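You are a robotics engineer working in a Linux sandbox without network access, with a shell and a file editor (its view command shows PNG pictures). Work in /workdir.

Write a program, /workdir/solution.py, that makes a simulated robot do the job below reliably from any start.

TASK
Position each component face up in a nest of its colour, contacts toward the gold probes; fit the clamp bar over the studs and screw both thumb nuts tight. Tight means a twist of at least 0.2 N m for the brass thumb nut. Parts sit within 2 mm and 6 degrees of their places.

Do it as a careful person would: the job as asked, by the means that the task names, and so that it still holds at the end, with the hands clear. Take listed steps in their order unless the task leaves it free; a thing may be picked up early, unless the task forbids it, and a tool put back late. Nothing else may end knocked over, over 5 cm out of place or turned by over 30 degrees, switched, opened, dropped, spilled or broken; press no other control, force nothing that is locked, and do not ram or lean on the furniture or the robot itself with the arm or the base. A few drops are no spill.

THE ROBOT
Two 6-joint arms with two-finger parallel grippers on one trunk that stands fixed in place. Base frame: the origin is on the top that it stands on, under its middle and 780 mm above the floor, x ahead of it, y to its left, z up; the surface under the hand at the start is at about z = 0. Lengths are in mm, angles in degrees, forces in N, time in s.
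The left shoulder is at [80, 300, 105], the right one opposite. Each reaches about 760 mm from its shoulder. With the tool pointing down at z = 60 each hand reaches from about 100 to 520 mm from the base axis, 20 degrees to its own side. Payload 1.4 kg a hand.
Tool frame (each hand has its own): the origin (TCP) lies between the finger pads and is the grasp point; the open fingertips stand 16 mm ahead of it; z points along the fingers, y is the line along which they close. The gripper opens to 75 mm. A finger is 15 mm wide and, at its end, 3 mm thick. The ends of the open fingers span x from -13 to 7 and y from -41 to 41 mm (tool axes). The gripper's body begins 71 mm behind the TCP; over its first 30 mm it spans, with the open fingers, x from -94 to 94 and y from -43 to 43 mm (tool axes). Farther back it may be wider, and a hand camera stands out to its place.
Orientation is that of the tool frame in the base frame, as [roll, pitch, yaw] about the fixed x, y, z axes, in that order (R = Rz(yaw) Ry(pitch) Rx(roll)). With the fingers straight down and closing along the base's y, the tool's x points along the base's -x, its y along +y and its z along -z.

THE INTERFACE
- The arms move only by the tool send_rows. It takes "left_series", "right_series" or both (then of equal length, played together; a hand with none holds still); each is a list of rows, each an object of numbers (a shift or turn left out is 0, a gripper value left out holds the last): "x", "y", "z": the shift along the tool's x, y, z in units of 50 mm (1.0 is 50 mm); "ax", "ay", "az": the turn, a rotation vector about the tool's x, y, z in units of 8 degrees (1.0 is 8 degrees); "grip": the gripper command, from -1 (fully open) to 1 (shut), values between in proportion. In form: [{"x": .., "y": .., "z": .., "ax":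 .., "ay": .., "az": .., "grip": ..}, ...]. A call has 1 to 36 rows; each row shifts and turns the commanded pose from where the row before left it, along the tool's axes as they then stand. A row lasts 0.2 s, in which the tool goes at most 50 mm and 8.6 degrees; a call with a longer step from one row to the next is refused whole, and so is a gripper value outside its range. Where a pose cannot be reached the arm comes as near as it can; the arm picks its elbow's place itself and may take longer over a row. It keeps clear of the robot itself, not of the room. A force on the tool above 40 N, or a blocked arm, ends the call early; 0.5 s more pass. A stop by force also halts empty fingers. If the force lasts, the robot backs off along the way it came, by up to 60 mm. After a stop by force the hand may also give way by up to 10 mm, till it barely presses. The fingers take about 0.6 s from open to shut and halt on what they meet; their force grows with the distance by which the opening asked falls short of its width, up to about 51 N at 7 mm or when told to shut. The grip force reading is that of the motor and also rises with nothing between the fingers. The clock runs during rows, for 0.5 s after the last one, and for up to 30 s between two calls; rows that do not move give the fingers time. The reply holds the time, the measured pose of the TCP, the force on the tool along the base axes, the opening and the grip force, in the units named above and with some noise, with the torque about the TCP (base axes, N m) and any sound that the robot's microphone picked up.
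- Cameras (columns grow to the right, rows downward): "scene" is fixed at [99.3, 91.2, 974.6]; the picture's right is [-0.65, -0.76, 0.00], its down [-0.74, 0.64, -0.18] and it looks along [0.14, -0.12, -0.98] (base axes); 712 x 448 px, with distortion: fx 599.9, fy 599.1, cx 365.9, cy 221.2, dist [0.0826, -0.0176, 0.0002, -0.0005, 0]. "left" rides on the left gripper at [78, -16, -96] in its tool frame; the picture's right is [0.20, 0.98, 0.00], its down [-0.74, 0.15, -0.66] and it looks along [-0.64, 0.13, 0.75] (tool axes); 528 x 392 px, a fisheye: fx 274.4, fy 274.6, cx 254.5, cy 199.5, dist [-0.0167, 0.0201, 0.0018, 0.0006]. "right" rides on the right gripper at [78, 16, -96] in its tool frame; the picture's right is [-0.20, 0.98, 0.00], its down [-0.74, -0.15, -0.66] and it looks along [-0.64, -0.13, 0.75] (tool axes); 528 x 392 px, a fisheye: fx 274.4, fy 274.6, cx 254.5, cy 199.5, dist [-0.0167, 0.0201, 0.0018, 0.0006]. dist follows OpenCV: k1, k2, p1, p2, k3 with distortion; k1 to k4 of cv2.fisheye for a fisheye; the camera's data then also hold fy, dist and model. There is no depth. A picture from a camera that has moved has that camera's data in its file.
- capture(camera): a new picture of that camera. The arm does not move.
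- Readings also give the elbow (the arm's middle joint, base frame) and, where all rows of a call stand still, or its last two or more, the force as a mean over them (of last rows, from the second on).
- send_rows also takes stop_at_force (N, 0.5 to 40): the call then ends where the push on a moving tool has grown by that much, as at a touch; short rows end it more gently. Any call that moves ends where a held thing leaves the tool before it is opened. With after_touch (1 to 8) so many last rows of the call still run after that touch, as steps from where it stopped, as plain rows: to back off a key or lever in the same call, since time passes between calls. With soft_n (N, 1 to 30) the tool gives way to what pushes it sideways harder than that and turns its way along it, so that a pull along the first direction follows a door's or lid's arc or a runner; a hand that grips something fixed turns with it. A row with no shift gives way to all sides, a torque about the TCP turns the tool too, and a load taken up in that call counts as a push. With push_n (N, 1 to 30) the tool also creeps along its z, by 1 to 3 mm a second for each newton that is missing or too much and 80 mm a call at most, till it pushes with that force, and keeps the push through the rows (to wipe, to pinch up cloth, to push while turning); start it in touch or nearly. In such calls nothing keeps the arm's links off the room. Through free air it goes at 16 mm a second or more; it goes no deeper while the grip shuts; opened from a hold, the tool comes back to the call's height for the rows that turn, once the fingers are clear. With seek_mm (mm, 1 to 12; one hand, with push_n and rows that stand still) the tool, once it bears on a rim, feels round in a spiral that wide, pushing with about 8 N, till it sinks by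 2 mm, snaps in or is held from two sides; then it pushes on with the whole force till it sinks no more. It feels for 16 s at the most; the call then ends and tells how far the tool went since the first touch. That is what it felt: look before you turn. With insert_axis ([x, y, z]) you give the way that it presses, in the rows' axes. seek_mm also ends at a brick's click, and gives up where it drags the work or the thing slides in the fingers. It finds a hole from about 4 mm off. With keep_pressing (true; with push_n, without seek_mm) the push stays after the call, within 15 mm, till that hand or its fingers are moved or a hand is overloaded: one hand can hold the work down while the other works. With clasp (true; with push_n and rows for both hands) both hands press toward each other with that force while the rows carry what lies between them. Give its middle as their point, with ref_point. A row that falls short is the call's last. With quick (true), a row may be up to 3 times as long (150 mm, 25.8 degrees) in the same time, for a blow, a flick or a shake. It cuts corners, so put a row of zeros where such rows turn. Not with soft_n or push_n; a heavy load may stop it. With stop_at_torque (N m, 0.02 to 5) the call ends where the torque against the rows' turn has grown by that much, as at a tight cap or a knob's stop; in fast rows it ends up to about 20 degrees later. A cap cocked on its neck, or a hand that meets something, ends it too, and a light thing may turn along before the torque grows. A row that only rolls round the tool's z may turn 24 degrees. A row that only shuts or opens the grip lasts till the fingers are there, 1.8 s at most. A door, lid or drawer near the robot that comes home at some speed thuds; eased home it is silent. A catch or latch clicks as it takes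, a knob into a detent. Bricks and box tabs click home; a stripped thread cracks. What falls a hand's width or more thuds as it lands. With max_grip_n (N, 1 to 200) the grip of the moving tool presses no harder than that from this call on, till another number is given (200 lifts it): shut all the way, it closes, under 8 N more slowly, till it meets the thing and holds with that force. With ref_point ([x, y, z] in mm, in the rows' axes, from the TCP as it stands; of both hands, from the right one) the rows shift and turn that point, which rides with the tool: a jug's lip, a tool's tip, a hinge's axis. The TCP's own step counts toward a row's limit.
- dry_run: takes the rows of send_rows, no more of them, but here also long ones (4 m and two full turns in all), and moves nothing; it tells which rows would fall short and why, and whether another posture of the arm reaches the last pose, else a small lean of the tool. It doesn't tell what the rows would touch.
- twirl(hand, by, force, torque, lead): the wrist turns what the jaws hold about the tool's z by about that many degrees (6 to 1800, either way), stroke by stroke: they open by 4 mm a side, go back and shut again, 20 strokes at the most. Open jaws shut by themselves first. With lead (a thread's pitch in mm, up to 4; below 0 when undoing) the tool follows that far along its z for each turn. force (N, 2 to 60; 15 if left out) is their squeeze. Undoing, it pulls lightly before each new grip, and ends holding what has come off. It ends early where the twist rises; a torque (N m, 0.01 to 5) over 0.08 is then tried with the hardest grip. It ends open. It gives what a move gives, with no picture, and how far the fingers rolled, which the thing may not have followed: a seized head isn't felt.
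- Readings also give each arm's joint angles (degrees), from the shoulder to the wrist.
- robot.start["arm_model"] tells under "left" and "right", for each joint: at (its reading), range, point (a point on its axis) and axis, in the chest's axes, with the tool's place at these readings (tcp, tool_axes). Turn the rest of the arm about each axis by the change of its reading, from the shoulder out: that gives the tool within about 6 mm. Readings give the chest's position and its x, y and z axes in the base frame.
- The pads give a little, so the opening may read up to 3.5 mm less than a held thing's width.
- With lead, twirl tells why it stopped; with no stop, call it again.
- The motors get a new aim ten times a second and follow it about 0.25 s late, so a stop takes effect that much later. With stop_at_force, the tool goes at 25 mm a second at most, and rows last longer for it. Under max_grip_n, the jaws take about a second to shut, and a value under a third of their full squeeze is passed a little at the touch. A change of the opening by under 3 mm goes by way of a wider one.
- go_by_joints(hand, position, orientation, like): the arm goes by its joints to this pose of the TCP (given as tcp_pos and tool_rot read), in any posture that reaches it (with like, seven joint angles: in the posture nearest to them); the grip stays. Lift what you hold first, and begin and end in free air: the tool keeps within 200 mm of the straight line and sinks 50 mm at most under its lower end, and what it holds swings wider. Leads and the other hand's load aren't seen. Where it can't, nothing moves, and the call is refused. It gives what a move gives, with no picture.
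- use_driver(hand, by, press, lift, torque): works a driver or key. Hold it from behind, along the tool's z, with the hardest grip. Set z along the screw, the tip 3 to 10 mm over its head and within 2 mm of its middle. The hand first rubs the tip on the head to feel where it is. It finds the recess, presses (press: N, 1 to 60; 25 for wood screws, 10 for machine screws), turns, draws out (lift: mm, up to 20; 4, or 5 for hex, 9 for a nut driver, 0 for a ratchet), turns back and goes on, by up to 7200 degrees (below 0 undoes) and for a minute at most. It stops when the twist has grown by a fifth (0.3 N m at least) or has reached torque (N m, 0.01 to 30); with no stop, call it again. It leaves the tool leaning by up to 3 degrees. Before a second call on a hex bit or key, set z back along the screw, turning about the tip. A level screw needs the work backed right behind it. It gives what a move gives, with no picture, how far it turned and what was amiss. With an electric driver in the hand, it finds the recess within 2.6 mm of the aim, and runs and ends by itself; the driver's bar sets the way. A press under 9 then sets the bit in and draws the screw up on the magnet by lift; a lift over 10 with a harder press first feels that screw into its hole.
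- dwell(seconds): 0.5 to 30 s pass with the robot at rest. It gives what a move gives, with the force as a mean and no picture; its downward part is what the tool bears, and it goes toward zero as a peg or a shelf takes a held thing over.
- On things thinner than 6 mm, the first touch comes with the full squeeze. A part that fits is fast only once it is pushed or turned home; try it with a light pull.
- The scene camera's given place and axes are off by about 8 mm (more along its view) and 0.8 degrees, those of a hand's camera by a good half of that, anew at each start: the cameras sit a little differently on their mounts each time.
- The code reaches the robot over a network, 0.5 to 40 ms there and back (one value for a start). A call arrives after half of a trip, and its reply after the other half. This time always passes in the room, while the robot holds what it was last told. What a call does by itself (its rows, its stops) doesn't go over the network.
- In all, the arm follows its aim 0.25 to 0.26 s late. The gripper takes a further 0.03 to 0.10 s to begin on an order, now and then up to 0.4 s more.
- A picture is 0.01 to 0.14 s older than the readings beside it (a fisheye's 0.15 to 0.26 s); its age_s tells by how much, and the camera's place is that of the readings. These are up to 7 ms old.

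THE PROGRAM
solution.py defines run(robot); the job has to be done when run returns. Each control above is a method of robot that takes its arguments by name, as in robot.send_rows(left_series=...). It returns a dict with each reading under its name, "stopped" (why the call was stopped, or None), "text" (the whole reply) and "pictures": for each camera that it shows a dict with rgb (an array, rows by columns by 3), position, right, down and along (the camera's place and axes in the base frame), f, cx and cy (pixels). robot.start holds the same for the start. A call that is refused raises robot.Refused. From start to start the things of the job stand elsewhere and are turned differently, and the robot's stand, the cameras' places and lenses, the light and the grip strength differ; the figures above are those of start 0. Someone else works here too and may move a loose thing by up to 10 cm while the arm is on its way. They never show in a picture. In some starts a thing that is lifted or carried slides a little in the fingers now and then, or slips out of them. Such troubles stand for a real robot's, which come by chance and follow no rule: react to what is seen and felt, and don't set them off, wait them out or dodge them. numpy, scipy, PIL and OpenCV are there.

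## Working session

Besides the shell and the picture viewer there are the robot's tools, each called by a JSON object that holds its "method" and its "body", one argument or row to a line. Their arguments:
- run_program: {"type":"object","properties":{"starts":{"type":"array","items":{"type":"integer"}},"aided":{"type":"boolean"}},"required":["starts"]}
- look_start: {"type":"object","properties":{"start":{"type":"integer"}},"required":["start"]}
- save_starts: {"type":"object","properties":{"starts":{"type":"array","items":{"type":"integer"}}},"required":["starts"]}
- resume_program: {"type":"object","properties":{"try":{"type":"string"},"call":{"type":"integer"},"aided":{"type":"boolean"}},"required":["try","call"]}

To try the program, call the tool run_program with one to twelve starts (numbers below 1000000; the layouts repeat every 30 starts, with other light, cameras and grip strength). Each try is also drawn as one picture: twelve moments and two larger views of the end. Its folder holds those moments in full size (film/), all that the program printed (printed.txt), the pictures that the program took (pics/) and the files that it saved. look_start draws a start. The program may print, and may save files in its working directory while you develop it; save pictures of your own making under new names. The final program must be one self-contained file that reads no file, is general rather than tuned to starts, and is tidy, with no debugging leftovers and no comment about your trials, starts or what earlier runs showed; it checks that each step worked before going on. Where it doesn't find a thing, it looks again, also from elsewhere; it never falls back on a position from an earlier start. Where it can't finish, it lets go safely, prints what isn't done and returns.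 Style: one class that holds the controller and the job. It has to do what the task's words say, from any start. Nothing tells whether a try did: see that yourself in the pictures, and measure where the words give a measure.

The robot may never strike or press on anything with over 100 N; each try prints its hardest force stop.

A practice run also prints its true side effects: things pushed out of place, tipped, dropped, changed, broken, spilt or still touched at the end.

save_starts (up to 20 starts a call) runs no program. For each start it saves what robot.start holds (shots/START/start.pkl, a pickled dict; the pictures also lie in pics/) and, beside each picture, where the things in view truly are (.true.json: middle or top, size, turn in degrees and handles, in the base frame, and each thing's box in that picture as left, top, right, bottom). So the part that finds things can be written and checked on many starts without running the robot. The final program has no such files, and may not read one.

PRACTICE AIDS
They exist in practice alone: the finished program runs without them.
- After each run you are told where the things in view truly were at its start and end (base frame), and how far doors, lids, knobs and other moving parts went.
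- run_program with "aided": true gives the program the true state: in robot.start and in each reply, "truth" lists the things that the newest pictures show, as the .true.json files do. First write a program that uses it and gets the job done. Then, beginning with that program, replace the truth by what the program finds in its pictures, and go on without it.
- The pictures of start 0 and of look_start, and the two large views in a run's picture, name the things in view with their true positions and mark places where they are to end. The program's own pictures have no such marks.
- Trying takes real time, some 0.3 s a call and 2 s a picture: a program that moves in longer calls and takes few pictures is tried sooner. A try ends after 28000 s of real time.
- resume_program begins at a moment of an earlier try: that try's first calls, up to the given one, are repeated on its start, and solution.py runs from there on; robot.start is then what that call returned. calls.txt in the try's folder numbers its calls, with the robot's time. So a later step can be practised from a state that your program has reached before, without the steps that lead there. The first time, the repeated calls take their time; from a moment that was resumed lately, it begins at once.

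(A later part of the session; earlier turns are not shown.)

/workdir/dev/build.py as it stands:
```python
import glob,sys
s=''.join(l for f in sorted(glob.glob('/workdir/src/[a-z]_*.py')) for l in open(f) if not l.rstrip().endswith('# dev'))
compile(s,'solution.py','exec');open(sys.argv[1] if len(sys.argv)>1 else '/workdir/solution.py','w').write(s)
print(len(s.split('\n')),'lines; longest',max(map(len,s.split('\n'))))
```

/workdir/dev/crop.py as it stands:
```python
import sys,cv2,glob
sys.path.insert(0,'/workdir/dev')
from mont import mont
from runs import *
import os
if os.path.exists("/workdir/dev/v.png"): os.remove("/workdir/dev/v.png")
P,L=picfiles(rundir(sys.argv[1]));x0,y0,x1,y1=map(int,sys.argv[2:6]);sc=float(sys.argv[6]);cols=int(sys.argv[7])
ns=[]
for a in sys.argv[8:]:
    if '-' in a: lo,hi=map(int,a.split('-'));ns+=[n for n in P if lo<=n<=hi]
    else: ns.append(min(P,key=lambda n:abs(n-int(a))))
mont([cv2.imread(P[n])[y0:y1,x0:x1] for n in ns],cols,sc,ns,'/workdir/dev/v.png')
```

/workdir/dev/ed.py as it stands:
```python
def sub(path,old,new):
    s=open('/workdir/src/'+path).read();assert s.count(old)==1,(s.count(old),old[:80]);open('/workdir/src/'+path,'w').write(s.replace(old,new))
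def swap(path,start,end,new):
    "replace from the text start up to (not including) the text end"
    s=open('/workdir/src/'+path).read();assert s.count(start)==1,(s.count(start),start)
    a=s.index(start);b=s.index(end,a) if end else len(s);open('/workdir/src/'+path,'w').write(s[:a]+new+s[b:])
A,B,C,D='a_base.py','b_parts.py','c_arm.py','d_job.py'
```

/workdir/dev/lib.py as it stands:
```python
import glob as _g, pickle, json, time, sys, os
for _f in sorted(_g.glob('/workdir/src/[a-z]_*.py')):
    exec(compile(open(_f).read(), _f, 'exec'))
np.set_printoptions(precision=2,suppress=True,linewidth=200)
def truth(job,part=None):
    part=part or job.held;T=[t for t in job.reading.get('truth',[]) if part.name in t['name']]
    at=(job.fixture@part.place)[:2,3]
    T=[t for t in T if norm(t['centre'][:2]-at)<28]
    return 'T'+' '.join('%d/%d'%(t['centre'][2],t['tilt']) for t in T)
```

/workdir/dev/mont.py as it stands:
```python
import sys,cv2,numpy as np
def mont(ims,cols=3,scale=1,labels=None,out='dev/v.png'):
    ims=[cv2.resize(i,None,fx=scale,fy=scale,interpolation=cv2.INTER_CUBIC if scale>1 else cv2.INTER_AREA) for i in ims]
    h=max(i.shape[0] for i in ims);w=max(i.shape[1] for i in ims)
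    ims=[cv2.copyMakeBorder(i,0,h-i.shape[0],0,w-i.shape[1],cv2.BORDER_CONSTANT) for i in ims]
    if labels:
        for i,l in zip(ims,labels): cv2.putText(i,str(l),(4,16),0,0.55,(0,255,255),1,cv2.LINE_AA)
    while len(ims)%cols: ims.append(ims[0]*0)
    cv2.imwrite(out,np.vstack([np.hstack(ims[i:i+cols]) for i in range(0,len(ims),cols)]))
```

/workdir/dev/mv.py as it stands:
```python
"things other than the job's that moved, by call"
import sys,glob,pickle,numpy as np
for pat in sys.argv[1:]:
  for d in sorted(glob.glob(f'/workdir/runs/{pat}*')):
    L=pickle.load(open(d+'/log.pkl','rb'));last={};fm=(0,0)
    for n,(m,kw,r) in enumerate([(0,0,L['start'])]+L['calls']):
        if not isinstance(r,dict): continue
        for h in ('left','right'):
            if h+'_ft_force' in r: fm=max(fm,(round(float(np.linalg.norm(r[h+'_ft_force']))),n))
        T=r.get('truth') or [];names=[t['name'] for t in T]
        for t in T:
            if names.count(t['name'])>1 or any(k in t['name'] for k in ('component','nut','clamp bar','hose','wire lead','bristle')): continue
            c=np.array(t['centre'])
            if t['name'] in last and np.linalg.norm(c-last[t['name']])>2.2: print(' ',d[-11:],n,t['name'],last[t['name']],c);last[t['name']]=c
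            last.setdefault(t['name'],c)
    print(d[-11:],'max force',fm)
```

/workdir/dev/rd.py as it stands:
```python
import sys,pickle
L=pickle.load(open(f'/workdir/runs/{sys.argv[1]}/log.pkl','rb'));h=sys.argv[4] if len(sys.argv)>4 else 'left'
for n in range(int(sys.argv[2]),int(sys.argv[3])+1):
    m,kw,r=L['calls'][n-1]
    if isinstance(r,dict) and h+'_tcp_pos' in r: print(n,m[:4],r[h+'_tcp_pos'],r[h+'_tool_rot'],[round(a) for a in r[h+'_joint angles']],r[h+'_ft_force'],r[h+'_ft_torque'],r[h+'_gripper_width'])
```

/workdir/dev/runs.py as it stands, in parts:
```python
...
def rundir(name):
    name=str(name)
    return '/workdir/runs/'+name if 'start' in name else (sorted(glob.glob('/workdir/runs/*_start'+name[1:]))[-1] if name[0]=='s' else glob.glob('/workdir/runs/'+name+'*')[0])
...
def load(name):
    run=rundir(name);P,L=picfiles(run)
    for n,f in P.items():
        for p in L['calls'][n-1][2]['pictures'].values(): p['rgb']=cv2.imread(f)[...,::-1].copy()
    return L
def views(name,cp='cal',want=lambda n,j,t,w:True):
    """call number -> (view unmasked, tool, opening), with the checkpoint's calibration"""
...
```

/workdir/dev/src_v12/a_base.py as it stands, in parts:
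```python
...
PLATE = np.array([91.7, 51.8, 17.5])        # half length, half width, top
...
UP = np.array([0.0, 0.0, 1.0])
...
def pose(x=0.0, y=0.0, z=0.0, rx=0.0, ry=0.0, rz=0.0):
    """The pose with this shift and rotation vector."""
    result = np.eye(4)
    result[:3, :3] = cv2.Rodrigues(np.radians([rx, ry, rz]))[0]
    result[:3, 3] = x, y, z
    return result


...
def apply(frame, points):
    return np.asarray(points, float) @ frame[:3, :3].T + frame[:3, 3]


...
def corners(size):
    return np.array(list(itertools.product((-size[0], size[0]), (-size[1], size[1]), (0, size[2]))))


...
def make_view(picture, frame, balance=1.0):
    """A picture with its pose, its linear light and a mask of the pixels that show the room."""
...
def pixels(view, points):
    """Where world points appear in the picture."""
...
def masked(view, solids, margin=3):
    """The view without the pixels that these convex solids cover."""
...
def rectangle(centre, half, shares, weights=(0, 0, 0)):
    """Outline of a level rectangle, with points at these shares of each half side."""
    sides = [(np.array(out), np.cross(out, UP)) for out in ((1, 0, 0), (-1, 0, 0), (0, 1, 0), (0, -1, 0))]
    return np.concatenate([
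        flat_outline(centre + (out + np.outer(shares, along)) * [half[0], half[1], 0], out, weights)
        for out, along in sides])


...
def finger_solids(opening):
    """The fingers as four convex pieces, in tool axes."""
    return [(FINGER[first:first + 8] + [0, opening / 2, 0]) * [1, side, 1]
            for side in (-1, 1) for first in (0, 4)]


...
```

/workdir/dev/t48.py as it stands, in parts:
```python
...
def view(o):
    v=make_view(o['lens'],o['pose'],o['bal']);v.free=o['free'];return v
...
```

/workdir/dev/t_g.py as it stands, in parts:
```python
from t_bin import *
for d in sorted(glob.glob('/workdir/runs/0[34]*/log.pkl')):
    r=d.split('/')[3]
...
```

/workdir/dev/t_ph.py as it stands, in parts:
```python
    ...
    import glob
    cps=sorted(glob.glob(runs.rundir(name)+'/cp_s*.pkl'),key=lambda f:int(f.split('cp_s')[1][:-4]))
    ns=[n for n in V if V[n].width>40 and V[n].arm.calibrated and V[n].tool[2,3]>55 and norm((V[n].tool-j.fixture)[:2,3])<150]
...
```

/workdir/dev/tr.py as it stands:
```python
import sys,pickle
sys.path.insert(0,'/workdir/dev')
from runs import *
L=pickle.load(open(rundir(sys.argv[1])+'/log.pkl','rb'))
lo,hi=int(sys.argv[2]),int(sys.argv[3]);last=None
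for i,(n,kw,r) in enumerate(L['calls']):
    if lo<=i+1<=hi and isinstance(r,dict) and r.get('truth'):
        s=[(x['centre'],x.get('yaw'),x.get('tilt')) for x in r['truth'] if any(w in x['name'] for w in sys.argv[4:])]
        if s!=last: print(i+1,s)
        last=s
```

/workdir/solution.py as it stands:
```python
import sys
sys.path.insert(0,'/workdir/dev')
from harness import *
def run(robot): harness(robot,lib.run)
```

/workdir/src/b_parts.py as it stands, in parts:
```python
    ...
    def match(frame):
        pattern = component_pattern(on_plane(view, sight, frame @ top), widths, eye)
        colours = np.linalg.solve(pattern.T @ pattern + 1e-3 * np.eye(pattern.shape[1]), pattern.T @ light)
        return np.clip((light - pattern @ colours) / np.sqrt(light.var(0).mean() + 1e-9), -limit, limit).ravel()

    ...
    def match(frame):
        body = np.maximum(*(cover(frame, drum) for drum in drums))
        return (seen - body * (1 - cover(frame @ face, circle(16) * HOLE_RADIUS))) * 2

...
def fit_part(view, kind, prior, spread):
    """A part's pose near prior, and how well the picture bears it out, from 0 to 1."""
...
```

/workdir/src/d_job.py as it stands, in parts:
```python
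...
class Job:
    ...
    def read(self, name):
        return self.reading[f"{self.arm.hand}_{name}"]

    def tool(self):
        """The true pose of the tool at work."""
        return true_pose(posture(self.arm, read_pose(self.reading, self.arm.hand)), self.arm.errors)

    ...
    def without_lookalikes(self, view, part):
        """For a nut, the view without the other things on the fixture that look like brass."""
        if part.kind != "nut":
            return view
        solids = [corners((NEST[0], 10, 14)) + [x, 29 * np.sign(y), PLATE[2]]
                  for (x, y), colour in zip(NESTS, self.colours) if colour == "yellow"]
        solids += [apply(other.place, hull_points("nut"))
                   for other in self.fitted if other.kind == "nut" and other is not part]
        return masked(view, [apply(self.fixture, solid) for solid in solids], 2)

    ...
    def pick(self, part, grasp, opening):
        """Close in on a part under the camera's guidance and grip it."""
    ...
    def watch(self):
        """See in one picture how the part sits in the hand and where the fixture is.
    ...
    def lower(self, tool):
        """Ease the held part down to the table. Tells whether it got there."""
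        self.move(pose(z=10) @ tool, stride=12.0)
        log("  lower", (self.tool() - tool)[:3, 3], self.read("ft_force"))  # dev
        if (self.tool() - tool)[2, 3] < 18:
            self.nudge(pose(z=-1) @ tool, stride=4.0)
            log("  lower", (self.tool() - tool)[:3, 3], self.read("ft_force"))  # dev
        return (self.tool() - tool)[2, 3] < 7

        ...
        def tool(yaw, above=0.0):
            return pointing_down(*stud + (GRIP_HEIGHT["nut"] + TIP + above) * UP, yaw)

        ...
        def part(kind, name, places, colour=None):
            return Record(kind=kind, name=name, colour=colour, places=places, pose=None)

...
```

```bash
cd /workdir; python3 dev/build.py; cp solution.py dev/built_v13.py; cp -r src dev/src_v13; grep -n TROUBLE runs/047_start{60,63,67,69,70,72}/out.txt | cut -c6-; a=$(grep -n "FIT clamp" runs/047_start60/out.txt | head -1 | cut -d: -f1); tail -n +$a runs/047_start60/out.txt | grep -v "settle\|SYNC\|bins\| cal \|cand\|wide\|dry" | cut -c1-170 | head -130
```

```text
1735 lines; longest 118
047_start60/out.txt:367:[499 530] TROUBLE fitting the clamp bar it does not go into its place
047_start60/out.txt:374:[510 549] TROUBLE fitting the clamp bar there is no room to put it down
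047_start60/out.txt:382:[522 583] TROUBLE fitting the clamp bar there is no room to put it down
047_start60/out.txt:391:[535 616] TROUBLE fitting the clamp bar there is no room to put it down
047_start60/out.txt:397:[544 646] TROUBLE fitting the clamp bar it is not in the fingers
047_start60/out.txt:420:[577 684] TROUBLE fitting the clamp bar it has shifted in the fingers
047_start60/out.txt:619:[899 1075] TROUBLE tightening a thumb nut it is no longer where it was seen
047_start60/out.txt:688:[994 1120] TROUBLE tightening a thumb nut it is no longer where it was seen
047_start63/out.txt:222:[337 369] TROUBLE seating a red component there is no room to put it down
047_start67/out.txt:250:[337 318] TROUBLE seating a yellow component it is not in the fingers
047_start67/out.txt:482:[720 861] TROUBLE tightening a thumb nut the hand did not get to it
047_start69/out.txt:306:[478 535] TROUBLE fitting the clamp bar it is not in the fingers
047_start69/out.txt:441:[711 849] TROUBLE tightening a thumb nut it is no longer where it was seen
047_start70/out.txt:500:[669 532] TROUBLE seating a red component it is not in the fingers
047_start72/out.txt:111:[138 158] TROUBLE seating a red component it does not go into its place
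[408 434] FIT clamp bar
[408 434]   scene guesses [([341.0, 149.0], 1.0)]
[411 438]   lookout [341.4  148.84   2.11] left
[413 438]   plan [('l', 180, 0, 0, 0, 0, 30, 0.45, (29, 0.79), 16, -23), ('l', 0, 0, 0, 0, 0, 3, 0.42, (26, 0.96), 16, -29), ('r', 0, -15, 0, 0, 0, 16, 0.34, (48, 1.0), N
[414 438]   chosen ('l', 180, 0, 0, 0, 0, 30, 0.45, (29, 0.79), 16, -23)
[418 443]   pick 1 [338.26 146.51   1.38  -0.04   0.3  -90.72] 0.99
[421 446]   pick 1 [337.67 146.84   1.27   0.04   0.16 -90.68] 0.89
[424 448]   pick 1 [337.53 146.93   1.86  -0.22   0.38 -90.68] 0.86
[426 450]   width 39.6 51.0
[431 458]    in hand [-3.68 -0.29 -3.28 -1.41  2.3  -0.35] 0.442 0.697 39.6
[431 458]    fixture [ 1.25 -0.65 -0.31  0.01 -0.07 -0.08] 0.97 68
[431 458]   AIM 0
[434 461]    in hand [-0.74 -0.08  0.29 -0.18 -0.12 -0.04] 0.658 0.658 39.6
[434 461]    fixture [ 1.02 -0.79 -0.19  0.    0.01 -0.1 ] 0.97 66
[437 463]    in hand [-0.95 -0.14  0.38 -0.31 -0.16 -0.06] 0.662 0.662 39.6
[437 463]    fixture [ 1.17 -0.47 -0.28 -0.18 -0.13 -0.14] 0.97 63
[442 467]    in hand [ 0.25 -0.01  0.14 -0.2  -1.54  0.  ] 0.676 0.676 39.6
[442 467]    fixture [ 0.17 -0.19 -0.96 -0.06 -0.08 -0.01] 0.97 71
[442 467]     at [-1.09 -0.15 25.53] [1.2, -1.0, 4.5] T62/2
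[442 467]   JIGGLE
[445 472]    in hand [ 0.07 -0.02  0.13 -0.2  -0.2   0.03] 0.676 0.676 39.6
[445 472]    fixture [ 0.19 -0.62 -0.89 -0.08  0.   -0.01] 0.97 69
[445 472]     at [-1.03 -0.94 25.62] [0.3, 1.0, 4.1] T62/2
[445 472]   JIGGLE
[448 476]    in hand [-0.   -0.02  0.06 -0.19 -0.04  0.02] 0.689 0.689 39.6
[448 476]    fixture [-0.1  -0.54 -0.86 -0.09 -0.04  0.02] 1.0 72
[448 476]     at [-0.99 -1.04 25.67] [0.4, 1.2, 3.1] T62/1
[448 476]   AIM 0
[451 478]    in hand [-1.52 -0.15  0.39 -0.29 -0.45 -0.13] 0.73 0.73 39.6
[451 478]    fixture [-0.51 -1.15 -0.21 -0.24 -0.04  0.03] 1.0 64
[454 480]    in hand [-0.46 -0.12  0.19 -0.38 -0.08 -0.04] 0.712 0.712 39.6
[454 480]    fixture [-0.5  -1.16 -0.29 -0.22  0.02 -0.01] 0.97 60
[459 485]    in hand [-1.7  -0.19  0.74 -0.33 -2.71 -0.25] 0.653 0.653 39.6
[459 485]    fixture [-0.23 -0.68 -0.88 -0.14  0.02  0.04] 1.0 72
[459 485]     at [-1.53 -0.57 26.89] [0.0, -0.7, 3.2] T62/2
[459 485]   JIGGLE
[462 489]    in hand [ 0.04 -0.13  0.16 -0.42 -0.29 -0.07] 0.667 0.667 39.6
[462 489]    fixture [ 0.31 -0.8  -1.02 -0.15  0.02  0.05] 0.97 70
[462 489]     at [-0.97 -0.88 27.16] [0.9, -2.6, 3.7] T62/2
[462 489]   JIGGLE
[465 494]    in hand [-0.16 -0.13  0.21 -0.56 -0.01 -0.02] 0.707 0.707 39.6
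[465 494]    fixture [-0.19 -1.03 -0.83 -0.21  0.03  0.02] 0.99 71
[465 494]     at [-1.09 -0.99 27.28] [-1.0, 0.1, 2.4] T62/2
[465 494]   AIM 0.8
[468 496]    in hand [ 0.44  0.02 -0.13 -0.43 -0.07  0.05] 0.693 0.693 39.6
[468 496]    fixture [-0.37 -1.8  -0.53 -0.4  -0.15  0.08] 1.0 63
[471 498]    in hand [ 0.15 -0.12  3.4   0.02  2.84  0.23] 0.556 0.556 39.6
[471 498]    fixture [-0.25 -1.73 -0.34 -0.2  -0.02  0.03] 0.99 67
[476 502]    in hand [-0.74 -0.07 -3.04 -0.48 -2.58 -0.27] 0.693 0.693 39.6
[476 502]    fixture [ 2.08 -0.66 -1.26 -0.15  0.07 -0.32] 0.98 64
[476 502]     at [ 2.78 -0.63 27.63] [3.9, -1.0, 8.6] T62/3
[476 502]   JIGGLE
[479 507]    in hand [ 0.47  0.02 -0.07 -0.33  0.49  0.12] 0.707 0.707 39.6
[479 507]    fixture [ 2.   -0.97 -1.39 -0.1  -0.01 -0.37] 0.97 70
[479 507]     at [ 0.76 -1.07 27.52] [1.9, -0.5, 7.7] T62/3
[479 507]   JIGGLE
[482 512]    in hand [ 0.07 -0.06  0.13 -0.33  0.24  0.03] 0.68 0.68 39.6
[482 512]    fixture [ 1.85 -1.16 -1.41 -0.15  0.16 -0.37] 0.99 71
[482 512]     at [ 0.8  -1.11 27.53] [1.7, 2.4, 6.2] T62/3
[482 512]   AIM -0.8
[485 514]    in hand [ 0.02 -0.17  3.51  0.06  2.76  0.28] 0.597 0.597 39.6
[485 514]    fixture [-0.07 -1.64 -0.34 -0.18 -0.11 -0.  ] 0.97 64
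[488 516]    in hand [-0.2  -0.09  1.86  0.15  1.39  0.15] 0.625 0.625 39.6
[488 516]    fixture [ 1.32 -1.51 -0.27 -0.27  0.02 -0.34] 0.98 63
[493 520]    in hand [-3.11  0.45  1.12  4.12  1.61 -0.07] 0.542 0.609 39.6
[493 520]    fixture [ 1.17 -0.91 -1.96 -0.29  0.16 -0.3 ] 0.97 60
[493 520]     at [-4.16 -0.63 34.1 ] [2.2, -1.7, 12.1] T62/4
[493 520]   JIGGLE
[496 525]    in hand [ 1.32  0.12 -0.21  0.27  0.36  0.08] 0.583 0.583 39.6
[496 525]    fixture [ 0.72 -1.02 -2.03 -0.23  0.34 -0.3 ] 0.98 48
[496 525]     at [-2.72 -0.66 33.81] [0.5, -0.5, 11.2] T62/4
[496 525]   JIGGLE
[499 530]    in hand [0.85 0.14 0.01 0.38 0.33 0.06] 0.569 0.569 39.6
[499 530]    fixture [ 0.38 -1.26 -1.85 -0.38  0.21 -0.28] 0.94 51
[499 530]     at [-2.07 -0.43 33.87] [0.6, 0.7, 8.2] T62/4
[499 530] TROUBLE fitting the clamp bar it does not go into its place
[503 538] scene [ 193.7   -64.18    0.     -0.     -0.   -156.94]
[504 538]   spot [250. 105.   0.   0.   0.   0.]
[508 546]   blocked 0.0
[509 548]   lower [-0.24  0.94 12.4 ] [0.6, -0.3, 0.2]
[510 549]   lower [-1.   -0.22 10.82] [1.6, 0.6, 10.8]
[510 549] TROUBLE fitting the clamp bar there is no room to put it down
[515 572] scene [ 193.72  -64.29    0.     -0.     -0.   -156.79]
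[516 572]   spot [250. 105.   0.   0.   0.   0.]
[520 579]   blocked 0.0
[521 581]   lower [-1.09  1.15 13.4 ] [-0.1, -0.1, 3.1]
[522 583]   lower [-1.51  0.66 12.39] [-0.7, 0.9, 13.1]
[522 583] TROUBLE fitting the clamp bar there is no room to put it down
[527 605] scene [ 193.6   -64.52    0.     -0.     -0.   -156.49]
[529 605]   spot [250. 105.   0.   0.   0.   0.]
[533 613]   blocked 0.0
[534 615]   lower [-3.34  0.39 13.33] [1.6, -0.7, 2.1]
[535 616]   lower [-3.17  0.69 12.23] [-0.3, 0.0, 11.8]
[535 616] TROUBLE fitting the clamp bar there is no room to put it down
[540 638] scene [ 193.7   -64.18    0.     -0.     -0.   -156.93]
[541 638]   spot [250. 120.   0.   0.   0.   0.]
[542 643] STOP stopped in row 17 (left hand): the held thing left the tool; the commanded pose is now the measured one []
[544 646] TROUBLE fitting the clamp bar it is not in the fingers
[548 653] scene [ 193.1   -63.79    0.     -0.     -0.   -157.37]
[548 653] FIT clamp bar
[553 660]   lookout [248.16 123.57  78.63] left
[553 660]   scene guesses [([159.0, 161.0], 1.0), ([56.0, 257.0], 0.47)]
[557 664]   lookout [158.54 161.09   2.65] left
[558 664]   plan [('l', 180, 0, 0, 0, 0, 30, 0.22, (66, 0.82), 16, 11), ('r', 0, 0, 0, 0, 0, 11, 0.16, (59, 0.64), None, -13), ('l', 180, -15, 0, 0, 0, 27, 0.21, (66, 0.7
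[559 664]   chosen ('l', 180, 0, 0, 0, 0, 30, 0.22, (66, 0.82), 16, 11)
[564 669]   pick 1 [158.48 161.25   1.97  -0.01  -0.02 -20.03] 0.97
[567 672]   pick 1 [157.82 161.1    2.04  -0.25   0.04 -20.08] 0.88
[570 674]   pick 1 [156.89 160.84   2.27  -0.59   0.12 -20.31] 0.85
[572 676]   width 39.6 51.0
[577 684]    in hand [  2.49   0.85  -2.15   0.25 -14.74   1.02] 0.303 0.42 39.6
[577 684] TROUBLE fitting the clamp bar it has shifted in the fingers
[582 694] scene [ 193.65  -64.48    0.     -0.     -0.   -156.6 ]
[583 694]   spot [250. 120.   0.   0.   0.   0.]
[587 701]   blocked 0.0
[588 703]   lower [ 3.92 -1.14 12.42] [0.9, -0.4, 1.5]
[589 705]   lower [ 2.26 -1.43  3.62] [1.3, -0.9, 6.6]
[591 707] FIT clamp bar
[596 712]   lookout [252.49 118.42   3.83] left
[597 712]   plan [('l', 0, 0, 0, 0, 0, 32, 0.0, (50, 0.0), 16, 44), ('l', 0, -15, 0, 0, 0, 42, 0.0, (53, 0.0), None, 15), ('r', 0, 0, 0, 0, 0, 11, 0.0, (50, 0.0), None, 1
[598 712]   chosen ('l', 0, 0, 0, 0, 0, 32, 0.0, (50, 0.0), 16, 44)
[602 717]   pick 1 [254.75 119.87   1.28   0.1   -0.27   0.11] 0.98
[605 719]   pick 1 [253.66 120.05   1.6    0.14  -0.2    0.05] 0.91
[608 721]   pick 1 [253.48 120.26   1.81   0.3   -0.17   0.09] 0.83
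[613 726]   width 39.6 50.9
[618 735]    in hand [-3.26 -0.31 -3.34 -0.3   2.46 -0.33] 0.429 0.753 39.6
[618 735]    fixture [ 1.26  0.65  0.43  0.12 -0.1  -0.1 ] 0.9 56
[618 735]   AIM 0
[621 737]    in hand [ 1.88  0.12 -0.49 -0.    0.44  0.09] 0.842 0.842 39.6
[621 737]    fixture [-0.39  0.92  0.4   0.31 -0.14  0.24] 0.95 71
[624 739]    in hand [ 0.01  0.01  0.   -0.02  0.02  0.01] 0.829 0.829 39.6
```

```bash
cd /workdir; python3 dev/crop.py 047_start60 0 0 528 392 0.9 3 424 431 437 442 471 493 508 577 618; python3 dev/tr.py 047_start60 424 625 "clamp bar" | awk 'NR<8 || NR>24'; python3 dev/rd.py 047_start60 426 432 left
```

```text
424 [([340.0, 148.0, 9.0], -90.0, 0)]
427 [([337.0, 150.0, 75.0], -90.0, 1)]
428 [([336.0, 150.0, 75.0], -90.0, 1)]
429 [([197.0, -60.0, 71.0], 25.0, 3)]
432 [([199.0, -60.0, 67.0], 25.0, 2)]
435 [([199.0, -61.0, 66.0], 26.0, 2)]
438 [([199.0, -62.0, 66.0], 26.0, 2)]
483 [([202.0, -59.0, 63.0], 25.0, 6)]
486 [([203.0, -60.0, 62.0], 26.0, 6)]
489 [([202.0, -60.0, 62.0], 26.0, 6)]
490 [([203.0, -60.0, 62.0], 26.0, 5)]
491 [([203.0, -60.0, 62.0], 26.0, 4)]
500 [([202.0, -60.0, 76.0], 26.0, 4)]
501 [([191.0, 141.0, 110.0], -50.0, 2)]
502 [([115.0, 499.0, 110.0], 75.0, 2)]
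505 [([202.0, 152.0, 111.0], -45.0, 2)]
506 [([256.0, 107.0, 76.0], 1.0, 2)]
509 [([262.0, 105.0, 10.0], 1.0, 1)]
510 [([262.0, 105.0, 9.0], 1.0, 0)]
511 [([259.0, 107.0, 73.0], 1.0, 1)]
513 [([202.0, 151.0, 106.0], -45.0, 6)]
514 [([115.0, 499.0, 105.0], 75.0, 7)]
517 [([201.0, 152.0, 108.0], -46.0, 6)]
518 [([258.0, 107.0, 73.0], 1.0, 3)]
519 [([258.0, 107.0, 72.0], 1.0, 3)]
521 [([261.0, 106.0, 9.0], 1.0, 0)]
523 [([258.0, 108.0, 71.0], 1.0, 1)]
524 [([258.0, 108.0, 70.0], 1.0, 1)]
525 [([203.0, 150.0, 107.0], -46.0, 4)]
526 [([117.0, 499.0, 106.0], 75.0, 4)]
530 [([200.0, 151.0, 109.0], -46.0, 4)]
531 [([256.0, 107.0, 71.0], 1.0, 1)]
534 [([259.0, 105.0, 9.0], 1.0, 0)]
536 [([257.0, 107.0, 70.0], 1.0, 1)]
538 [([203.0, 150.0, 108.0], -45.0, 3)]
539 [([112.0, 500.0, 107.0], 75.0, 6)]
542 [([159.0, 160.0, 9.0], -20.0, 0)]
573 [([161.0, 155.0, 83.0], -18.0, 20)]
574 [([161.0, 155.0, 82.0], -18.0, 20)]
575 [([193.0, -45.0, 75.0], -151.0, 18)]
576 [([192.0, -45.0, 75.0], -151.0, 18)]
578 [([192.0, -45.0, 78.0], -151.0, 18)]
579 [([192.0, -45.0, 77.0], -151.0, 18)]
580 [([189.0, 142.0, 115.0], -50.0, 18)]
581 [([114.0, 499.0, 113.0], 76.0, 18)]
584 [([203.0, 155.0, 115.0], -45.0, 18)]
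585 [([248.0, 121.0, 80.0], 0.0, 18)]
588 [([256.0, 119.0, 19.0], 1.0, 6)]
589 [([255.0, 119.0, 9.0], 0.0, 0)]
613 [([256.0, 119.0, 9.0], 0.0, 0)]
614 [([254.0, 121.0, 77.0], 0.0, 1)]
616 [([196.0, -60.0, 70.0], -154.0, 3)]
619 [([190.0, -64.0, 66.0], -155.0, 1)]
622 [([194.0, -64.0, 66.0], -154.0, 0)]
625 [([195.0, -65.0, 68.0], -155.0, 1)]
426 send [336.9, 160.1, 21.1] [179.9, 2.2, 91.9] [33, 16, 0, 110, 53, 88, -56] [2.1, 0.6, 0.8] [0.0, 0.1, 0.06] 39.6
427 send [333.6, 163.4, 87.8] [-179.3, 1.6, 92.0] [32, 13, 0, 99, 68, 88, -56] [-0.8, 0.4, -2.9] [0.03, -0.04, 0.01] 39.6
428 go_b [333.6, 162.5, 87.2] [-179.2, 1.7, 92.0] [32, 13, 0, 99, 68, 88, -56] [-0.2, 0.9, -0.9] [0.02, 0.01, -0.02] 39.6
429 send [179.1, -71.2, 92.4] [-179.4, -1.3, -152.4] [65, 25, 0, 82, 73, 89, 93] [-2.7, 3.9, -3.8] [-0.08, 0.04, 0.01] 39.6
430 dwel [178.6, -71.6, 92.7] [-179.3, -1.3, -152.5] [65, 25, 0, 82, 72, 89, 93] [-0.3, 1.3, -2.2] [-0.02, 0.03, 0.0] 39.6
432 send [180.6, -72.2, 87.8] [179.4, 0.7, -152.5] [66, 26, 0, 80, 74, 91, 93] [0.2, 1.8, -2.8] [-0.07, 0.01, 0.0] 39.6
```

View /workdir/dev/v.png

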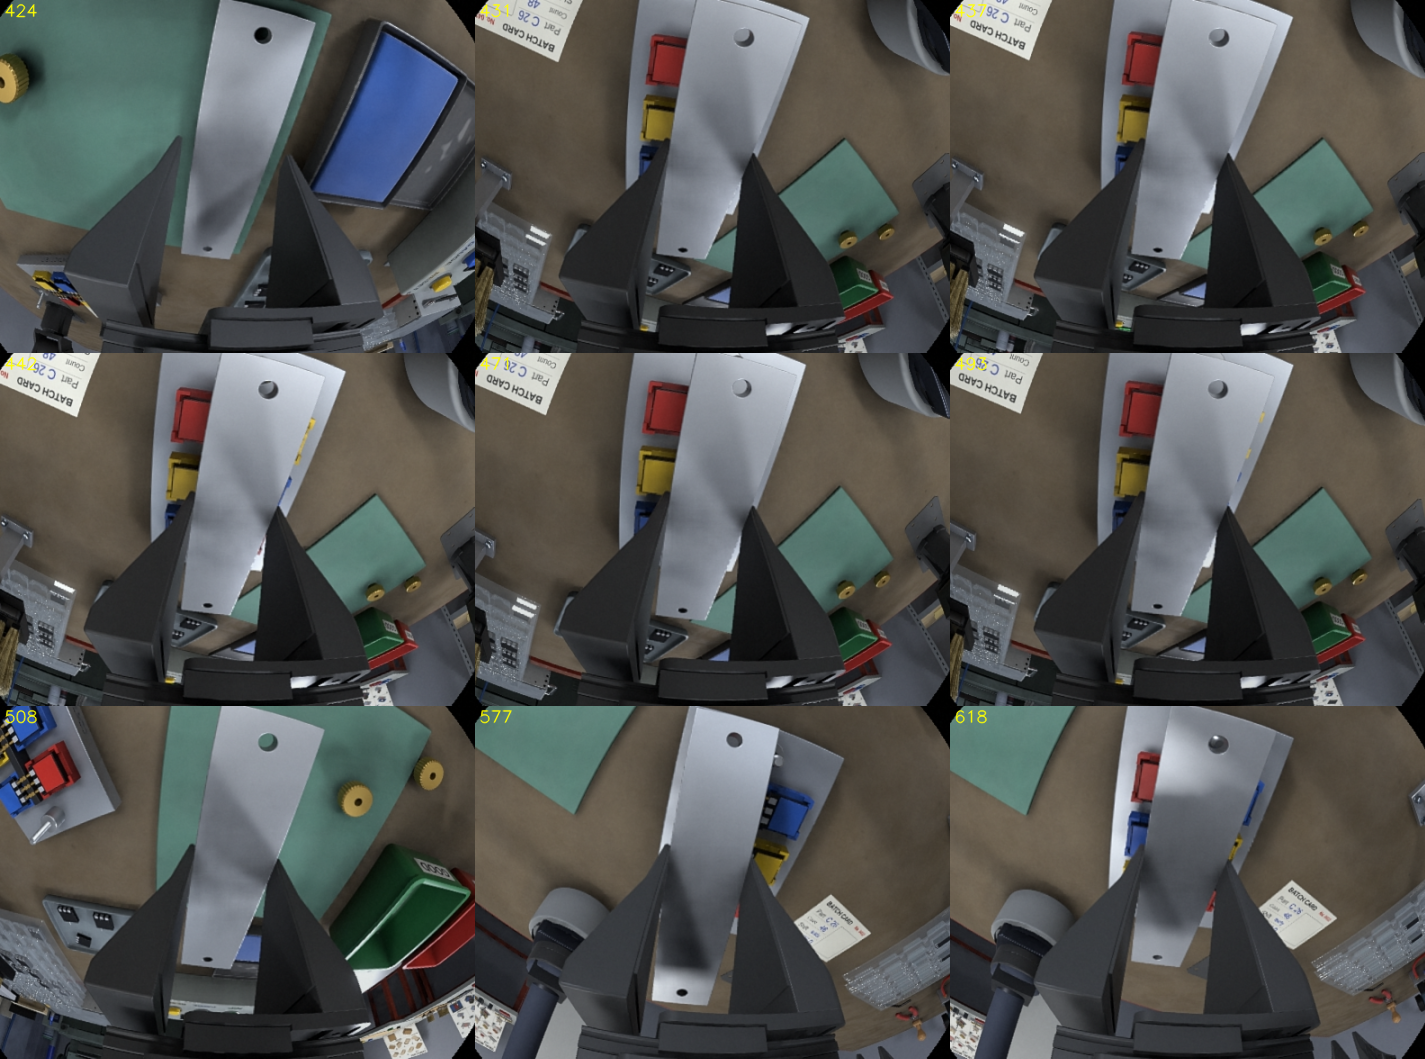

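```bash
cd /workdir/dev; cat > t_bar0.py <<'E'
import sys,runs,lib,re,glob
from lib import *
name=sys.argv[1];d=runs.rundir(name)
txt=open(d+'/out.txt').read()
if 'FIT clamp' not in txt: sys.exit()
txt=txt[txt.index('FIT clamp')-12:];txt=txt[:txt.index('FIT thumb')] if 'FIT thumb' in txt else txt
lines=txt.split('\n');ns=[];pick=None
for l in lines:
    m=re.match(r'\[(\d+) ',l)
    if not m: continue
    n=int(m[1])
    if ' pick ' in l and not ns: pick=(n,[float(x) for x in re.search(r'pick \d+ \[(.*?)\]',l)[1].split()])
    if ' width ' in l and not ns: wn=n
    if 'in hand' in l: ns.append(n)
    if '    at ' in l: break
aims=txt.count('AIM');jig=txt.count('JIGGLE')
cps=sorted(int(f.split('cp_s')[1][:-4]) for f in glob.glob(d+'/cp_s*.pkl'));cp=min([c for c in cps if c>ns[-1]],default=cps[-1])
j,V=runs.views(name,'s%d'%cp,want=lambda n,j,t,w:n in ns or n==pick[0])
in_hand=inv(V[pick[0]].tool)@pose(*pick[1])
L=pickle.load(open(d+'/log.pkl','rb'));j.arm=V[pick[0]].arm;j.reading=L['calls'][wn-2][2];t=j.tool()
g=inv(t)@pose(*pick[1]);ih=pose(*g[:3,3]*[1,0,1],ry=180)
pickle.dump(dict(name=name,aims=aims,jig=jig,in_hand=ih,g=g,fixture=j.fixture,colours=j.colours,fitted=j.fitted[:6],arm=j.arm,
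  shots=[(n,V[n].view.lens,V[n].tool,V[n].width,V[n].reading.get('truth')) for n in ns]),open(f'/tmp/bar_{name}.pkl','wb'))
print(name,aims,jig,len(ns),end='; ')
E
export OMP_NUM_THREADS=1 OPENBLAS_NUM_THREADS=1; ls ../runs | grep -E "^(039|041|046|047|037|034)" | xargs -P2 -I{} python3 t_bar0.py {} 2>&1 | tail -20
```

```text
034_start32 1 0 4; 034_start38 1 0 4; 034_start39 1 0 4; 034_start45 1 0 4; 034_start48 1 0 4; 037_start33 1 0 4; 037_start37 1 0 4; 037_start42 1 0 4; 039_start30 1 1 4; 037_start64 1 0 4; 039_start31 1 0 4; 039_start35 1 0 4; 039_start36 1 0 4; 039_start40 1 0 4; 039_start94 1 0 4; 041_start20 1 0 4; 041_start21 1 0 4; 041_start23 1 0 4; 041_start24 1 0 4; 046_start41 1 0 4; 046_start43 1 0 4; 046_start44 1 0 4; 046_start46 1 0 4; 046_start47 1 0 4; 046_start49 1 0 4; 046_start51 1 0 4; 046_start53 1 0 4; 047_start52 1 0 4; 047_start60 6 11 4; 047_start61 1 1 4; 047_start62 1 0 4; 047_start63 1 0 4; 047_start65 1 0 4; 047_start66 1 0 4; 047_start67 1 0 4; 047_start68 1 0 4; 047_start69 1 0 4; 047_start70 1 0 4; 047_start72 1 0 4; 
```

```bash
cd /workdir/dev; cat > t_bar1.py <<'E'
import sys,lib,glob
from lib import *
lib.log=lambda *a,**k:None
def plate_edges(fx):
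    c=corners(PLATE)
    return [apply(fx,c[c[:,a]*s>0]) for a in (0,1) for s in (-1,1)]
def band(view,fx,w):
    free=view.free.copy()
    for z in (PLATE[2],):
        pts=rectangle(z*UP,PLATE,np.linspace(-1,1,12))[:,0].reshape(4,12,3)
        cv2.polylines(free,np.round(pixels(view,apply(fx,pts))).astype(np.int32),False,0,w)
    return Record(**{**vars(view),'free':free})
def go(D,w):
    j=Job.__new__(Job);j.fixture=D['fixture'];j.colours=D['colours'];j.fitted=D['fitted'];j.arm=D['arm']
    j.held=Record(kind='bar',in_hand=D['in_hand'].copy(),name='clamp bar');out=[]
    for n,lens,tool,width,T in D['shots'][:3]:
        v=masked(make_view(lens,tool@j.arm.mount,j.arm.balance),[apply(tool,s) for s in finger_solids(width)],2)
        j.look=lambda:v;j.check_hold=lambda:None;j.tool=lambda:tool;j.read=lambda n:width
        if w: j.without_lookalikes=lambda view,part:band(view,j.fixture,w)
        try: j.watch()
        except Trouble as e: return None
        q=fit_part(j.without_lookalikes(v,j.held),'bar',tool@j.held.in_hand,[.01]*6)[1]
        out.append(np.r_[apply(j.held.in_hand,[[-76,0,0],[76,0,0]]).ravel(),q])
    return np.array(out)
if __name__=='__main__':
  S={}
  for f in sorted(glob.glob('/tmp/bar_*.pkl')):
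    D=pickle.load(open(f,'rb'));row=[]
    for w in map(int,sys.argv[1:]):
        o=go(D,w)
        if o is None: row.append('FAIL');continue
        row.append('x%.1f z%.1f/%.1f d%.1f q%d'%(o[-1,0],o[-1,2],o[-1,5],np.ptp(o[:,0]),100*o[:,6].min()));S.setdefault(w,[]).append(np.ptp(o,axis=0)[:6])
    print(D['name'][1:3]+D['name'][9:],' | '.join(row))
  for w in S: print(w,np.mean(S[w],0),np.max(S[w],0))
E
OMP_NUM_THREADS=1 python3 t_bar1.py 0 12 20
```

```text
3432 x62.8 z16.4/14.8 d0.2 q78 | x62.7 z16.4/14.9 d0.3 q84 | x62.7 z16.4/14.9 d0.3 q83
3438 x61.9 z16.9/19.7 d0.0 q83 | x61.9 z16.9/19.7 d0.6 q83 | x61.9 z17.0/19.6 d0.1 q81
3439 x61.3 z16.9/17.7 d0.0 q80 | x61.3 z16.9/17.7 d0.0 q79 | x61.3 z16.9/17.7 d0.3 q76
3445 x62.4 z16.5/14.2 d0.1 q83 | x62.3 z16.5/14.2 d0.1 q82 | x62.3 z16.5/14.2 d0.1 q83
3448 x62.7 z16.3/15.4 d0.0 q82 | x62.6 z16.3/15.5 d0.1 q81 | x62.6 z16.4/15.5 d0.1 q81
3733 x60.4 z2.3/39.6 d0.2 q74 | x60.4 z2.3/39.6 d0.2 q72 | x60.4 z2.3/39.6 d0.2 q74
3737 x61.0 z1.2/41.6 d0.3 q82 | x61.0 z1.2/41.6 d0.3 q83 | x61.0 z1.2/41.6 d0.4 q85
3742 x61.5 z0.9/38.9 d0.1 q79 | x61.6 z0.7/38.9 d0.1 q82 | x61.6 z0.7/38.9 d0.6 q81
3764 x62.3 z2.4/39.8 d0.0 q78 | x62.3 z2.4/39.8 d0.0 q77 | x62.3 z2.3/39.8 d0.1 q80
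3930 x61.2 z16.4/16.0 d0.4 q73 | x61.2 z16.4/16.0 d0.3 q79 | x61.6 z16.4/15.8 d0.4 q78
3931 x61.7 z16.8/18.4 d0.0 q75 | x61.7 z16.9/18.4 d0.0 q72 | x61.7 z16.9/18.3 d0.3 q75
3935 x61.5 z16.6/13.9 d0.1 q79 | x61.5 z16.7/13.9 d0.2 q78 | x61.2 z16.7/14.0 d0.1 q83
3936 x61.5 z17.7/15.0 d0.0 q82 | x61.5 z17.7/15.0 d0.0 q81 | x61.5 z17.7/15.0 d0.1 q81
3940 x62.6 z17.0/14.5 d0.1 q83 | x62.6 z17.0/14.5 d0.7 q82 | x62.5 z17.1/14.6 d0.1 q83
3994 x60.1 z16.4/15.3 d0.0 q74 | x60.4 z16.5/15.1 d0.4 q78 | x60.4 z16.5/15.1 d0.0 q81
4120 x61.9 z17.2/20.6 d0.0 q80 | x61.9 z17.2/20.6 d0.0 q81 | x61.9 z17.2/20.6 d0.1 q82
4121 x60.5 z16.5/14.6 d0.0 q77 | x60.5 z16.5/14.6 d0.4 q78 | x60.1 z16.6/14.8 d0.1 q85
4123 x61.3 z16.0/15.7 d0.0 q77 | x61.3 z16.0/15.7 d0.0 q80 | x61.3 z16.1/15.7 d0.0 q79
4124 x62.1 z17.5/16.1 d0.0 q82 | x62.6 z17.6/15.8 d0.7 q83 | x61.8 z17.5/16.2 d0.1 q84
4641 x61.9 z16.9/26.8 d2.5 q72 | x61.8 z16.9/26.8 d0.6 q84 | x61.8 z16.9/26.8 d0.6 q84
4643 x61.5 z18.0/14.3 d0.6 q77 | x61.9 z18.0/14.1 d0.3 q75 | x61.9 z18.0/14.1 d0.2 q75
4644 x61.5 z17.7/21.2 d0.0 q80 | x61.5 z17.7/21.2 d0.0 q80 | x61.5 z17.7/21.2 d0.0 q81
4646 x61.7 z16.9/15.0 d0.5 q79 | x61.7 z16.8/15.0 d0.5 q83 | x62.1 z16.9/14.7 d0.4 q81
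4647 x61.4 z14.7/18.1 d0.0 q76 | x61.4 z14.7/18.1 d0.0 q76 | x61.4 z14.7/18.1 d0.0 q75
4649 x60.9 z17.0/15.6 d0.2 q82 | x60.9 z17.0/15.6 d0.2 q82 | x60.8 z17.0/15.6 d0.5 q80
4651 x61.3 z16.2/14.8 d0.0 q81 | x61.3 z16.2/14.8 d0.0 q81 | x61.0 z16.3/15.0 d0.4 q84
4653 x61.6 z17.0/17.8 d0.0 q79 | x61.6 z17.0/17.8 d0.0 q78 | x61.6 z17.0/17.8 d0.0 q78
4752 x62.9 z17.3/14.5 d0.0 q81 | x63.0 z17.4/14.4 d0.3 q79 | x62.5 z17.3/14.8 d0.0 q84
4760 x67.0 z16.2/21.6 d1.7 q65 | x61.5 z16.5/25.1 d0.2 q77 | x61.7 z14.5/25.0 d0.5 q77
4761 x61.8 z17.9/21.0 d0.1 q79 | x61.8 z18.0/21.0 d0.1 q80 | x61.8 z17.9/21.0 d0.3 q81
4762 x60.4 z15.4/14.0 d0.0 q82 | x60.4 z15.4/14.0 d0.0 q83 | x60.9 z15.2/13.7 d0.5 q80
4763 x61.6 z17.7/14.8 d0.1 q80 | x61.6 z17.8/14.8 d0.1 q80 | x61.8 z17.9/14.7 d0.2 q79
4765 x62.4 z15.3/15.0 d0.5 q74 | x61.4 z15.4/15.6 d0.2 q80 | x61.4 z15.4/15.6 d0.2 q80
4766 x61.6 z18.1/15.3 d0.0 q82 | x61.6 z18.1/15.3 d0.0 q81 | x61.8 z18.0/15.2 d0.3 q76
4767 x63.0 z17.3/15.0 d0.0 q86 | x63.0 z17.3/15.0 d0.0 q86 | x63.0 z17.3/15.0 d0.0 q85
4768 x60.8 z14.6/16.4 d0.1 q85 | x60.8 z14.6/16.4 d0.1 q85 | x60.8 z14.6/16.4 d0.1 q85
4769 x62.1 z12.6/18.4 d0.0 q74 | x62.1 z12.6/18.4 d0.0 q73 | x62.1 z12.6/18.4 d0.0 q72
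4770 x62.1 z16.7/14.4 d0.0 q83 | x62.1 z16.7/14.4 d0.0 q83 | x62.1 z16.7/14.4 d0.0 q82
4772 x61.2 z16.3/14.2 d0.0 q80 | x61.2 z16.2/14.2 d0.0 q80 | x61.1 z16.3/14.3 d0.1 q80
0 [0.21 0.04 0.33 0.23 0.07 0.17] [2.5  0.17 2.43 2.4  0.32 1.64]
12 [0.19 0.04 0.37 0.21 0.06 0.13] [0.7  0.17 2.17 0.71 0.19 0.62]
20 [0.2  0.05 0.6  0.24 0.07 0.17] [0.57 0.19 3.14 1.18 0.37 0.77]
```

```bash
cd /workdir/dev; python3 - <<'E'
from ed import *
sub(D,'''        """For a nut, the view without the other things on the fixture that look like brass."""
        if part.kind != "nut":
            return view
''','''        """The view without the plate's rim for the bar, and without what else looks like brass for a nut."""
        if part.kind == "component":
            return view
        if part.kind == "bar":
            rim = rectangle(PLATE[2] * UP, PLATE, np.linspace(-1, 1, 7).repeat(2)[1:-1])[:, 0]
            return masked(view, apply(self.fixture, rim).reshape(-1, 2, 3), 6)
''')
sub(D,"[2, 3] < 18:","[2, 3] < 22:")
sub(D,"return (self.tool() - tool)[2, 3] < 7","return (self.tool() - tool)[2, 3] < 14")
E
OMP_NUM_THREADS=1 python3 t_bar1.py 0 | grep -E "^(4760|4641|0 )"; cd ..; grep -h -B1 -A0 "lower" runs/04[1-7]*/out.txt | grep lower | awk '{print}' | sed 's/.*lower \[//; s/\].*//' | awk '{printf "%d ", $3} NR%2==0{printf "| "}'; echo; W=150 dev/lg 047_start63 300 345 "settle\|SYNC\|pick\|cand"; W=150 dev/lg 047_start67 318 338 "SYNC\|dry";W=150 dev/lg 047_start70 650 670 "SYNC\|dry";  W=150 dev/lg 047_start69 470 480 "SYNC\|dry"
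```

```text
4641 x61.8 z16.9/26.8 d0.6 q84
4760 x61.5 z16.5/25.1 d0.2 q75
0 [0.19 0.04 0.37 0.22 0.06 0.14] [0.71 0.17 2.17 0.72 0.19 0.64]
12 5 | 12 2 | 11 2 | 12 11 | 8 5 | 9 1 | 12 0 | 14 0 | 6 0 | 12 2 | 13 2 | 6 5 | 13 1 | 13 0 | 12 0 | 12 2 | 11 2 | 13 1 | 12 2 | 13 6 | 8 5 | 14 3 | 12 0 | 13 1 | 12 5 | 12 2 | 14 2 | 13 4 | 7 5 | 10 3 | 12 0 | 13 3 | 13 0 | 9 1 | 14 0 | 12 2 | 12 1 | 13 6 | 12 2 | 12 10 | 13 12 | 13 12 | 12 3 | 10 1 | 11 0 | 9 2 | 13 2 | 13 1 | 11 3 | 11 1 | 12 0 | 10 2 | 11 5 | 13 0 | 12 1 | 11 3 | 10 0 | 14 4 | 12 0 | 13 3 | 11 2 | 7 2 | 12 2 | 11 2 | 12 1 | 11 0 | 12 0 | 13 2 | 11 3 | 11 3 | 12 3 | 12 4 | 
[305 342]    fixture [ 0.06 -0.86 -0.31 -0.19 -0.05  0.01] 0.85 166
[305 342]   touch [-1.13  1.22] 6.39 1 [-0.1, -0.2, 4.5] T29/0
[309 345]    fixture [-0.51 -0.68  0.22 -0.1  -0.09 -0.05] 0.86 157
[309 345]   check yellow component [ 0.67 -0.21 -0.75  0.08 -3.35 -0.77] 0.9 T29/0
[309 345] CHECKPOINT s309
[309 345] FIT red component
[309 345]   scene guesses [([700.0, 239.0], 0.97), ([160.0, 296.0], 0.76)]
[314 352]   lookout [159.84 295.8    2.03] left
[315 352]   plan [('l', 180, 0, 0, 0, 0, 7, 0.18, (68, 0.66), 20, 12), ('l', 0, 0, 0, 0, 0, 23, 0.09, (81, 0.54), None, 6), ('l', 270, 0, 0, 0, 0, 21,
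[316 352]    dry 0, 11, 12, 13, 14, 15 (row 6: the arm would meet the robot's body; short by 4.0 mm and 12.0 degrees; no clear posture reaches the las
[317 352]    dry d fall short: row 6, 8 (row 6: the arm would meet the robot's body; short by 6.0 mm and 0.0 degrees; another posture of the arm reach
[318 352]    dry mm and 0.0 degrees; no clear posture reaches the last pose from here; it does with the tool turned by [-16.0, 26.0, -1.0] degrees abo
[319 352]    dry  mm and 0.0 degrees; no clear posture reaches the last pose from here; it does with the tool turned by [-16.0, 24.0, 7.0] degrees abo
[320 352]   chosen ('l', 0, 15, 0, 0, 0, 24, 0.12, (84, 0.6), None, -3)
[336 367]   width 23.1 24.3
[337 369] TROUBLE seating a red component there is no room to put it down
[340 385] scene None
[340 385] bins [(array([234., 463.]), array([384., 563.])), (array([232., 589.]), array([394., 692.]))]
[341 385]   spot [235. 300.   0.   0.   0.  90.]
[345 392]   blocked 0.0
[321 269]   chosen ('l', 0, -12, -33, 0, -13, 24, 0.03, (15, 0.21), None, -33)
[325 304]   pick 1 [151.15 295.07  -0.78   2.22  -1.23  56.93] 0.98
[328 307]   pick 1 [151.14 294.49  -1.1    1.32  -0.59  56.94] 0.98
[331 309]   pick 1 [151.28 294.6   -1.66   1.47  -0.44  56.96] 0.97
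[332 310]    settle [ 0.33 -0.47 -1.74  0.05  0.32  0.1 ]
[333 311]    settle [ 0.07 -0.58 -1.68  0.16  0.32  0.2 ]
[334 312]    settle [ 0.42 -0.89 -1.58  0.38  0.12  0.29]
[336 317]   width 0.0 16.9
[337 318] TROUBLE seating a yellow component it is not in the fingers
[653 516]   pick 1 [280.43  44.74  -0.88   0.45   1.15   9.5 ] 0.98
[656 519]   pick 1 [278.49  45.23  -1.64  -0.26   1.34   9.54] 0.98
[659 521]   pick 1 [277.65  45.18  -1.92  -0.81   1.86   9.53] 0.96
[660 522]    settle [-0.04 -0.26 -1.23  0.39 -0.19  0.05]
[661 523]    settle [-0.02 -0.27 -1.18  0.3  -0.08 -0.04]
[662 524]    settle [ 0.09 -0.45 -1.16  0.09 -0.    0.18]
[664 527]   width 23.3 21.4
[666 530] STOP stopped in row 3 (left hand): the held thing left the tool; the commanded pose is now the measured one []
[669 532] TROUBLE seating a red component it is not in the fingers
[470 525]   pick 1 [331.14 147.14   0.33  -0.18   0.74 -89.81] 0.86
[471 526]    settle [ 0.55  0.34  0.27 -0.09 -0.01  0.38]
[472 528]   width 39.4 58.4
[475 533] STOP stopped in row 11 (left hand): the held thing left the tool; the commanded pose is now the measured one []
[478 535] TROUBLE fitting the clamp bar it is not in the fingers
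```

```bash
cd /workdir; python3 dev/mv.py 047; python3 dev/tr.py 047_start62 0 900 "test fixture" | head -20;  W=150 dev/lg 047_start67 700 722 "SYNC\|dry"
```

```text
047_start52 max force (10, 342)
047_start60 max force (13, 522)
047_start61 max force (8, 346)
  047_start62 155 test fixture [235. 120.  28.] [236. 109.  28.]
047_start62 max force (12, 370)
  047_start63 170 wire offcut [435.   3.  82.] [446. -24.  82.]
047_start63 max force (10, 107)
047_start65 max force (9, 59)
047_start66 max force (8, 508)
  047_start67 360 parts mat [250. 148.   2.] [252. 144.   2.]
  047_start67 360 good bin [310. 310.  30.] [312. 311.  30.]
  047_start67 361 good bin [312. 311.  30.] [319. 316.  30.]
047_start67 max force (8, 337)
047_start68 max force (9, 456)
047_start69 max force (9, 341)
  047_start70 188 good bin [310. 560.  30.] [311. 563.  30.]
  047_start70 189 good bin [311. 563.  30.] [313. 564.  30.]
047_start70 max force (11, 358)
047_start72 max force (8, 402)
1 [([235.0, 120.0, 28.0], -27.0, 0)]
155 [([236.0, 109.0, 28.0], -33.0, 0)]
[714 849] mount [  81.47   17.12 -105.75  -29.39  -36.44   96.86] 0.9461538461538461
[714 849]  cal [-31.55   4.72  -9.1    3.19   0.9    1.27] 0.9609375 123
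[714 849]  cal [-30.39   5.34 -14.95   3.03   0.78   1.17] 0.9285714285714286 104
[714 849]  cal [-34.97   0.55  -9.97   2.96   0.88   1.07] 0.9615384615384616 100
[714 849]  cal [-31.71   0.55 -15.04   2.84   0.76   0.89] 0.8441558441558441 65
[714 849]  cal [-34.38   1.54  -9.03   3.53   0.16   0.96] 0.9809523809523809 103
[714 849]  cal [-31.64   2.21 -10.53   3.63  -0.47   1.15] 0.926605504587156 101
[714 849]  cal [-32.89   5.64 -13.79   3.77  -0.11   1.42] 0.9411764705882353 80
[714 849]  cal [-35.84   4.51  -9.27   3.53   0.25   1.04] 0.9541984732824428 125
[714 849] errors right 8 [-29.03  14.43   0.86  -0.08  -0.04  -0.09   0.4    0.37   0.08  -3.47   0.81   1.14   0.    -0.01  -0.04   0.06   0.27  -0. 
[714 849] CHECKPOINT cal
[719 860]   pick 1 [271.15 159.18   0.86   0.36  -1.24 166.74] 0.93
[720 861] STOP None ['right hand out of reach, approached as far as the arm can: row 3 (row 3: joint 4 at its end (1 is at the shoulder); short by 7.0
[720 861] TROUBLE tightening a thumb nut the hand did not get to it
```

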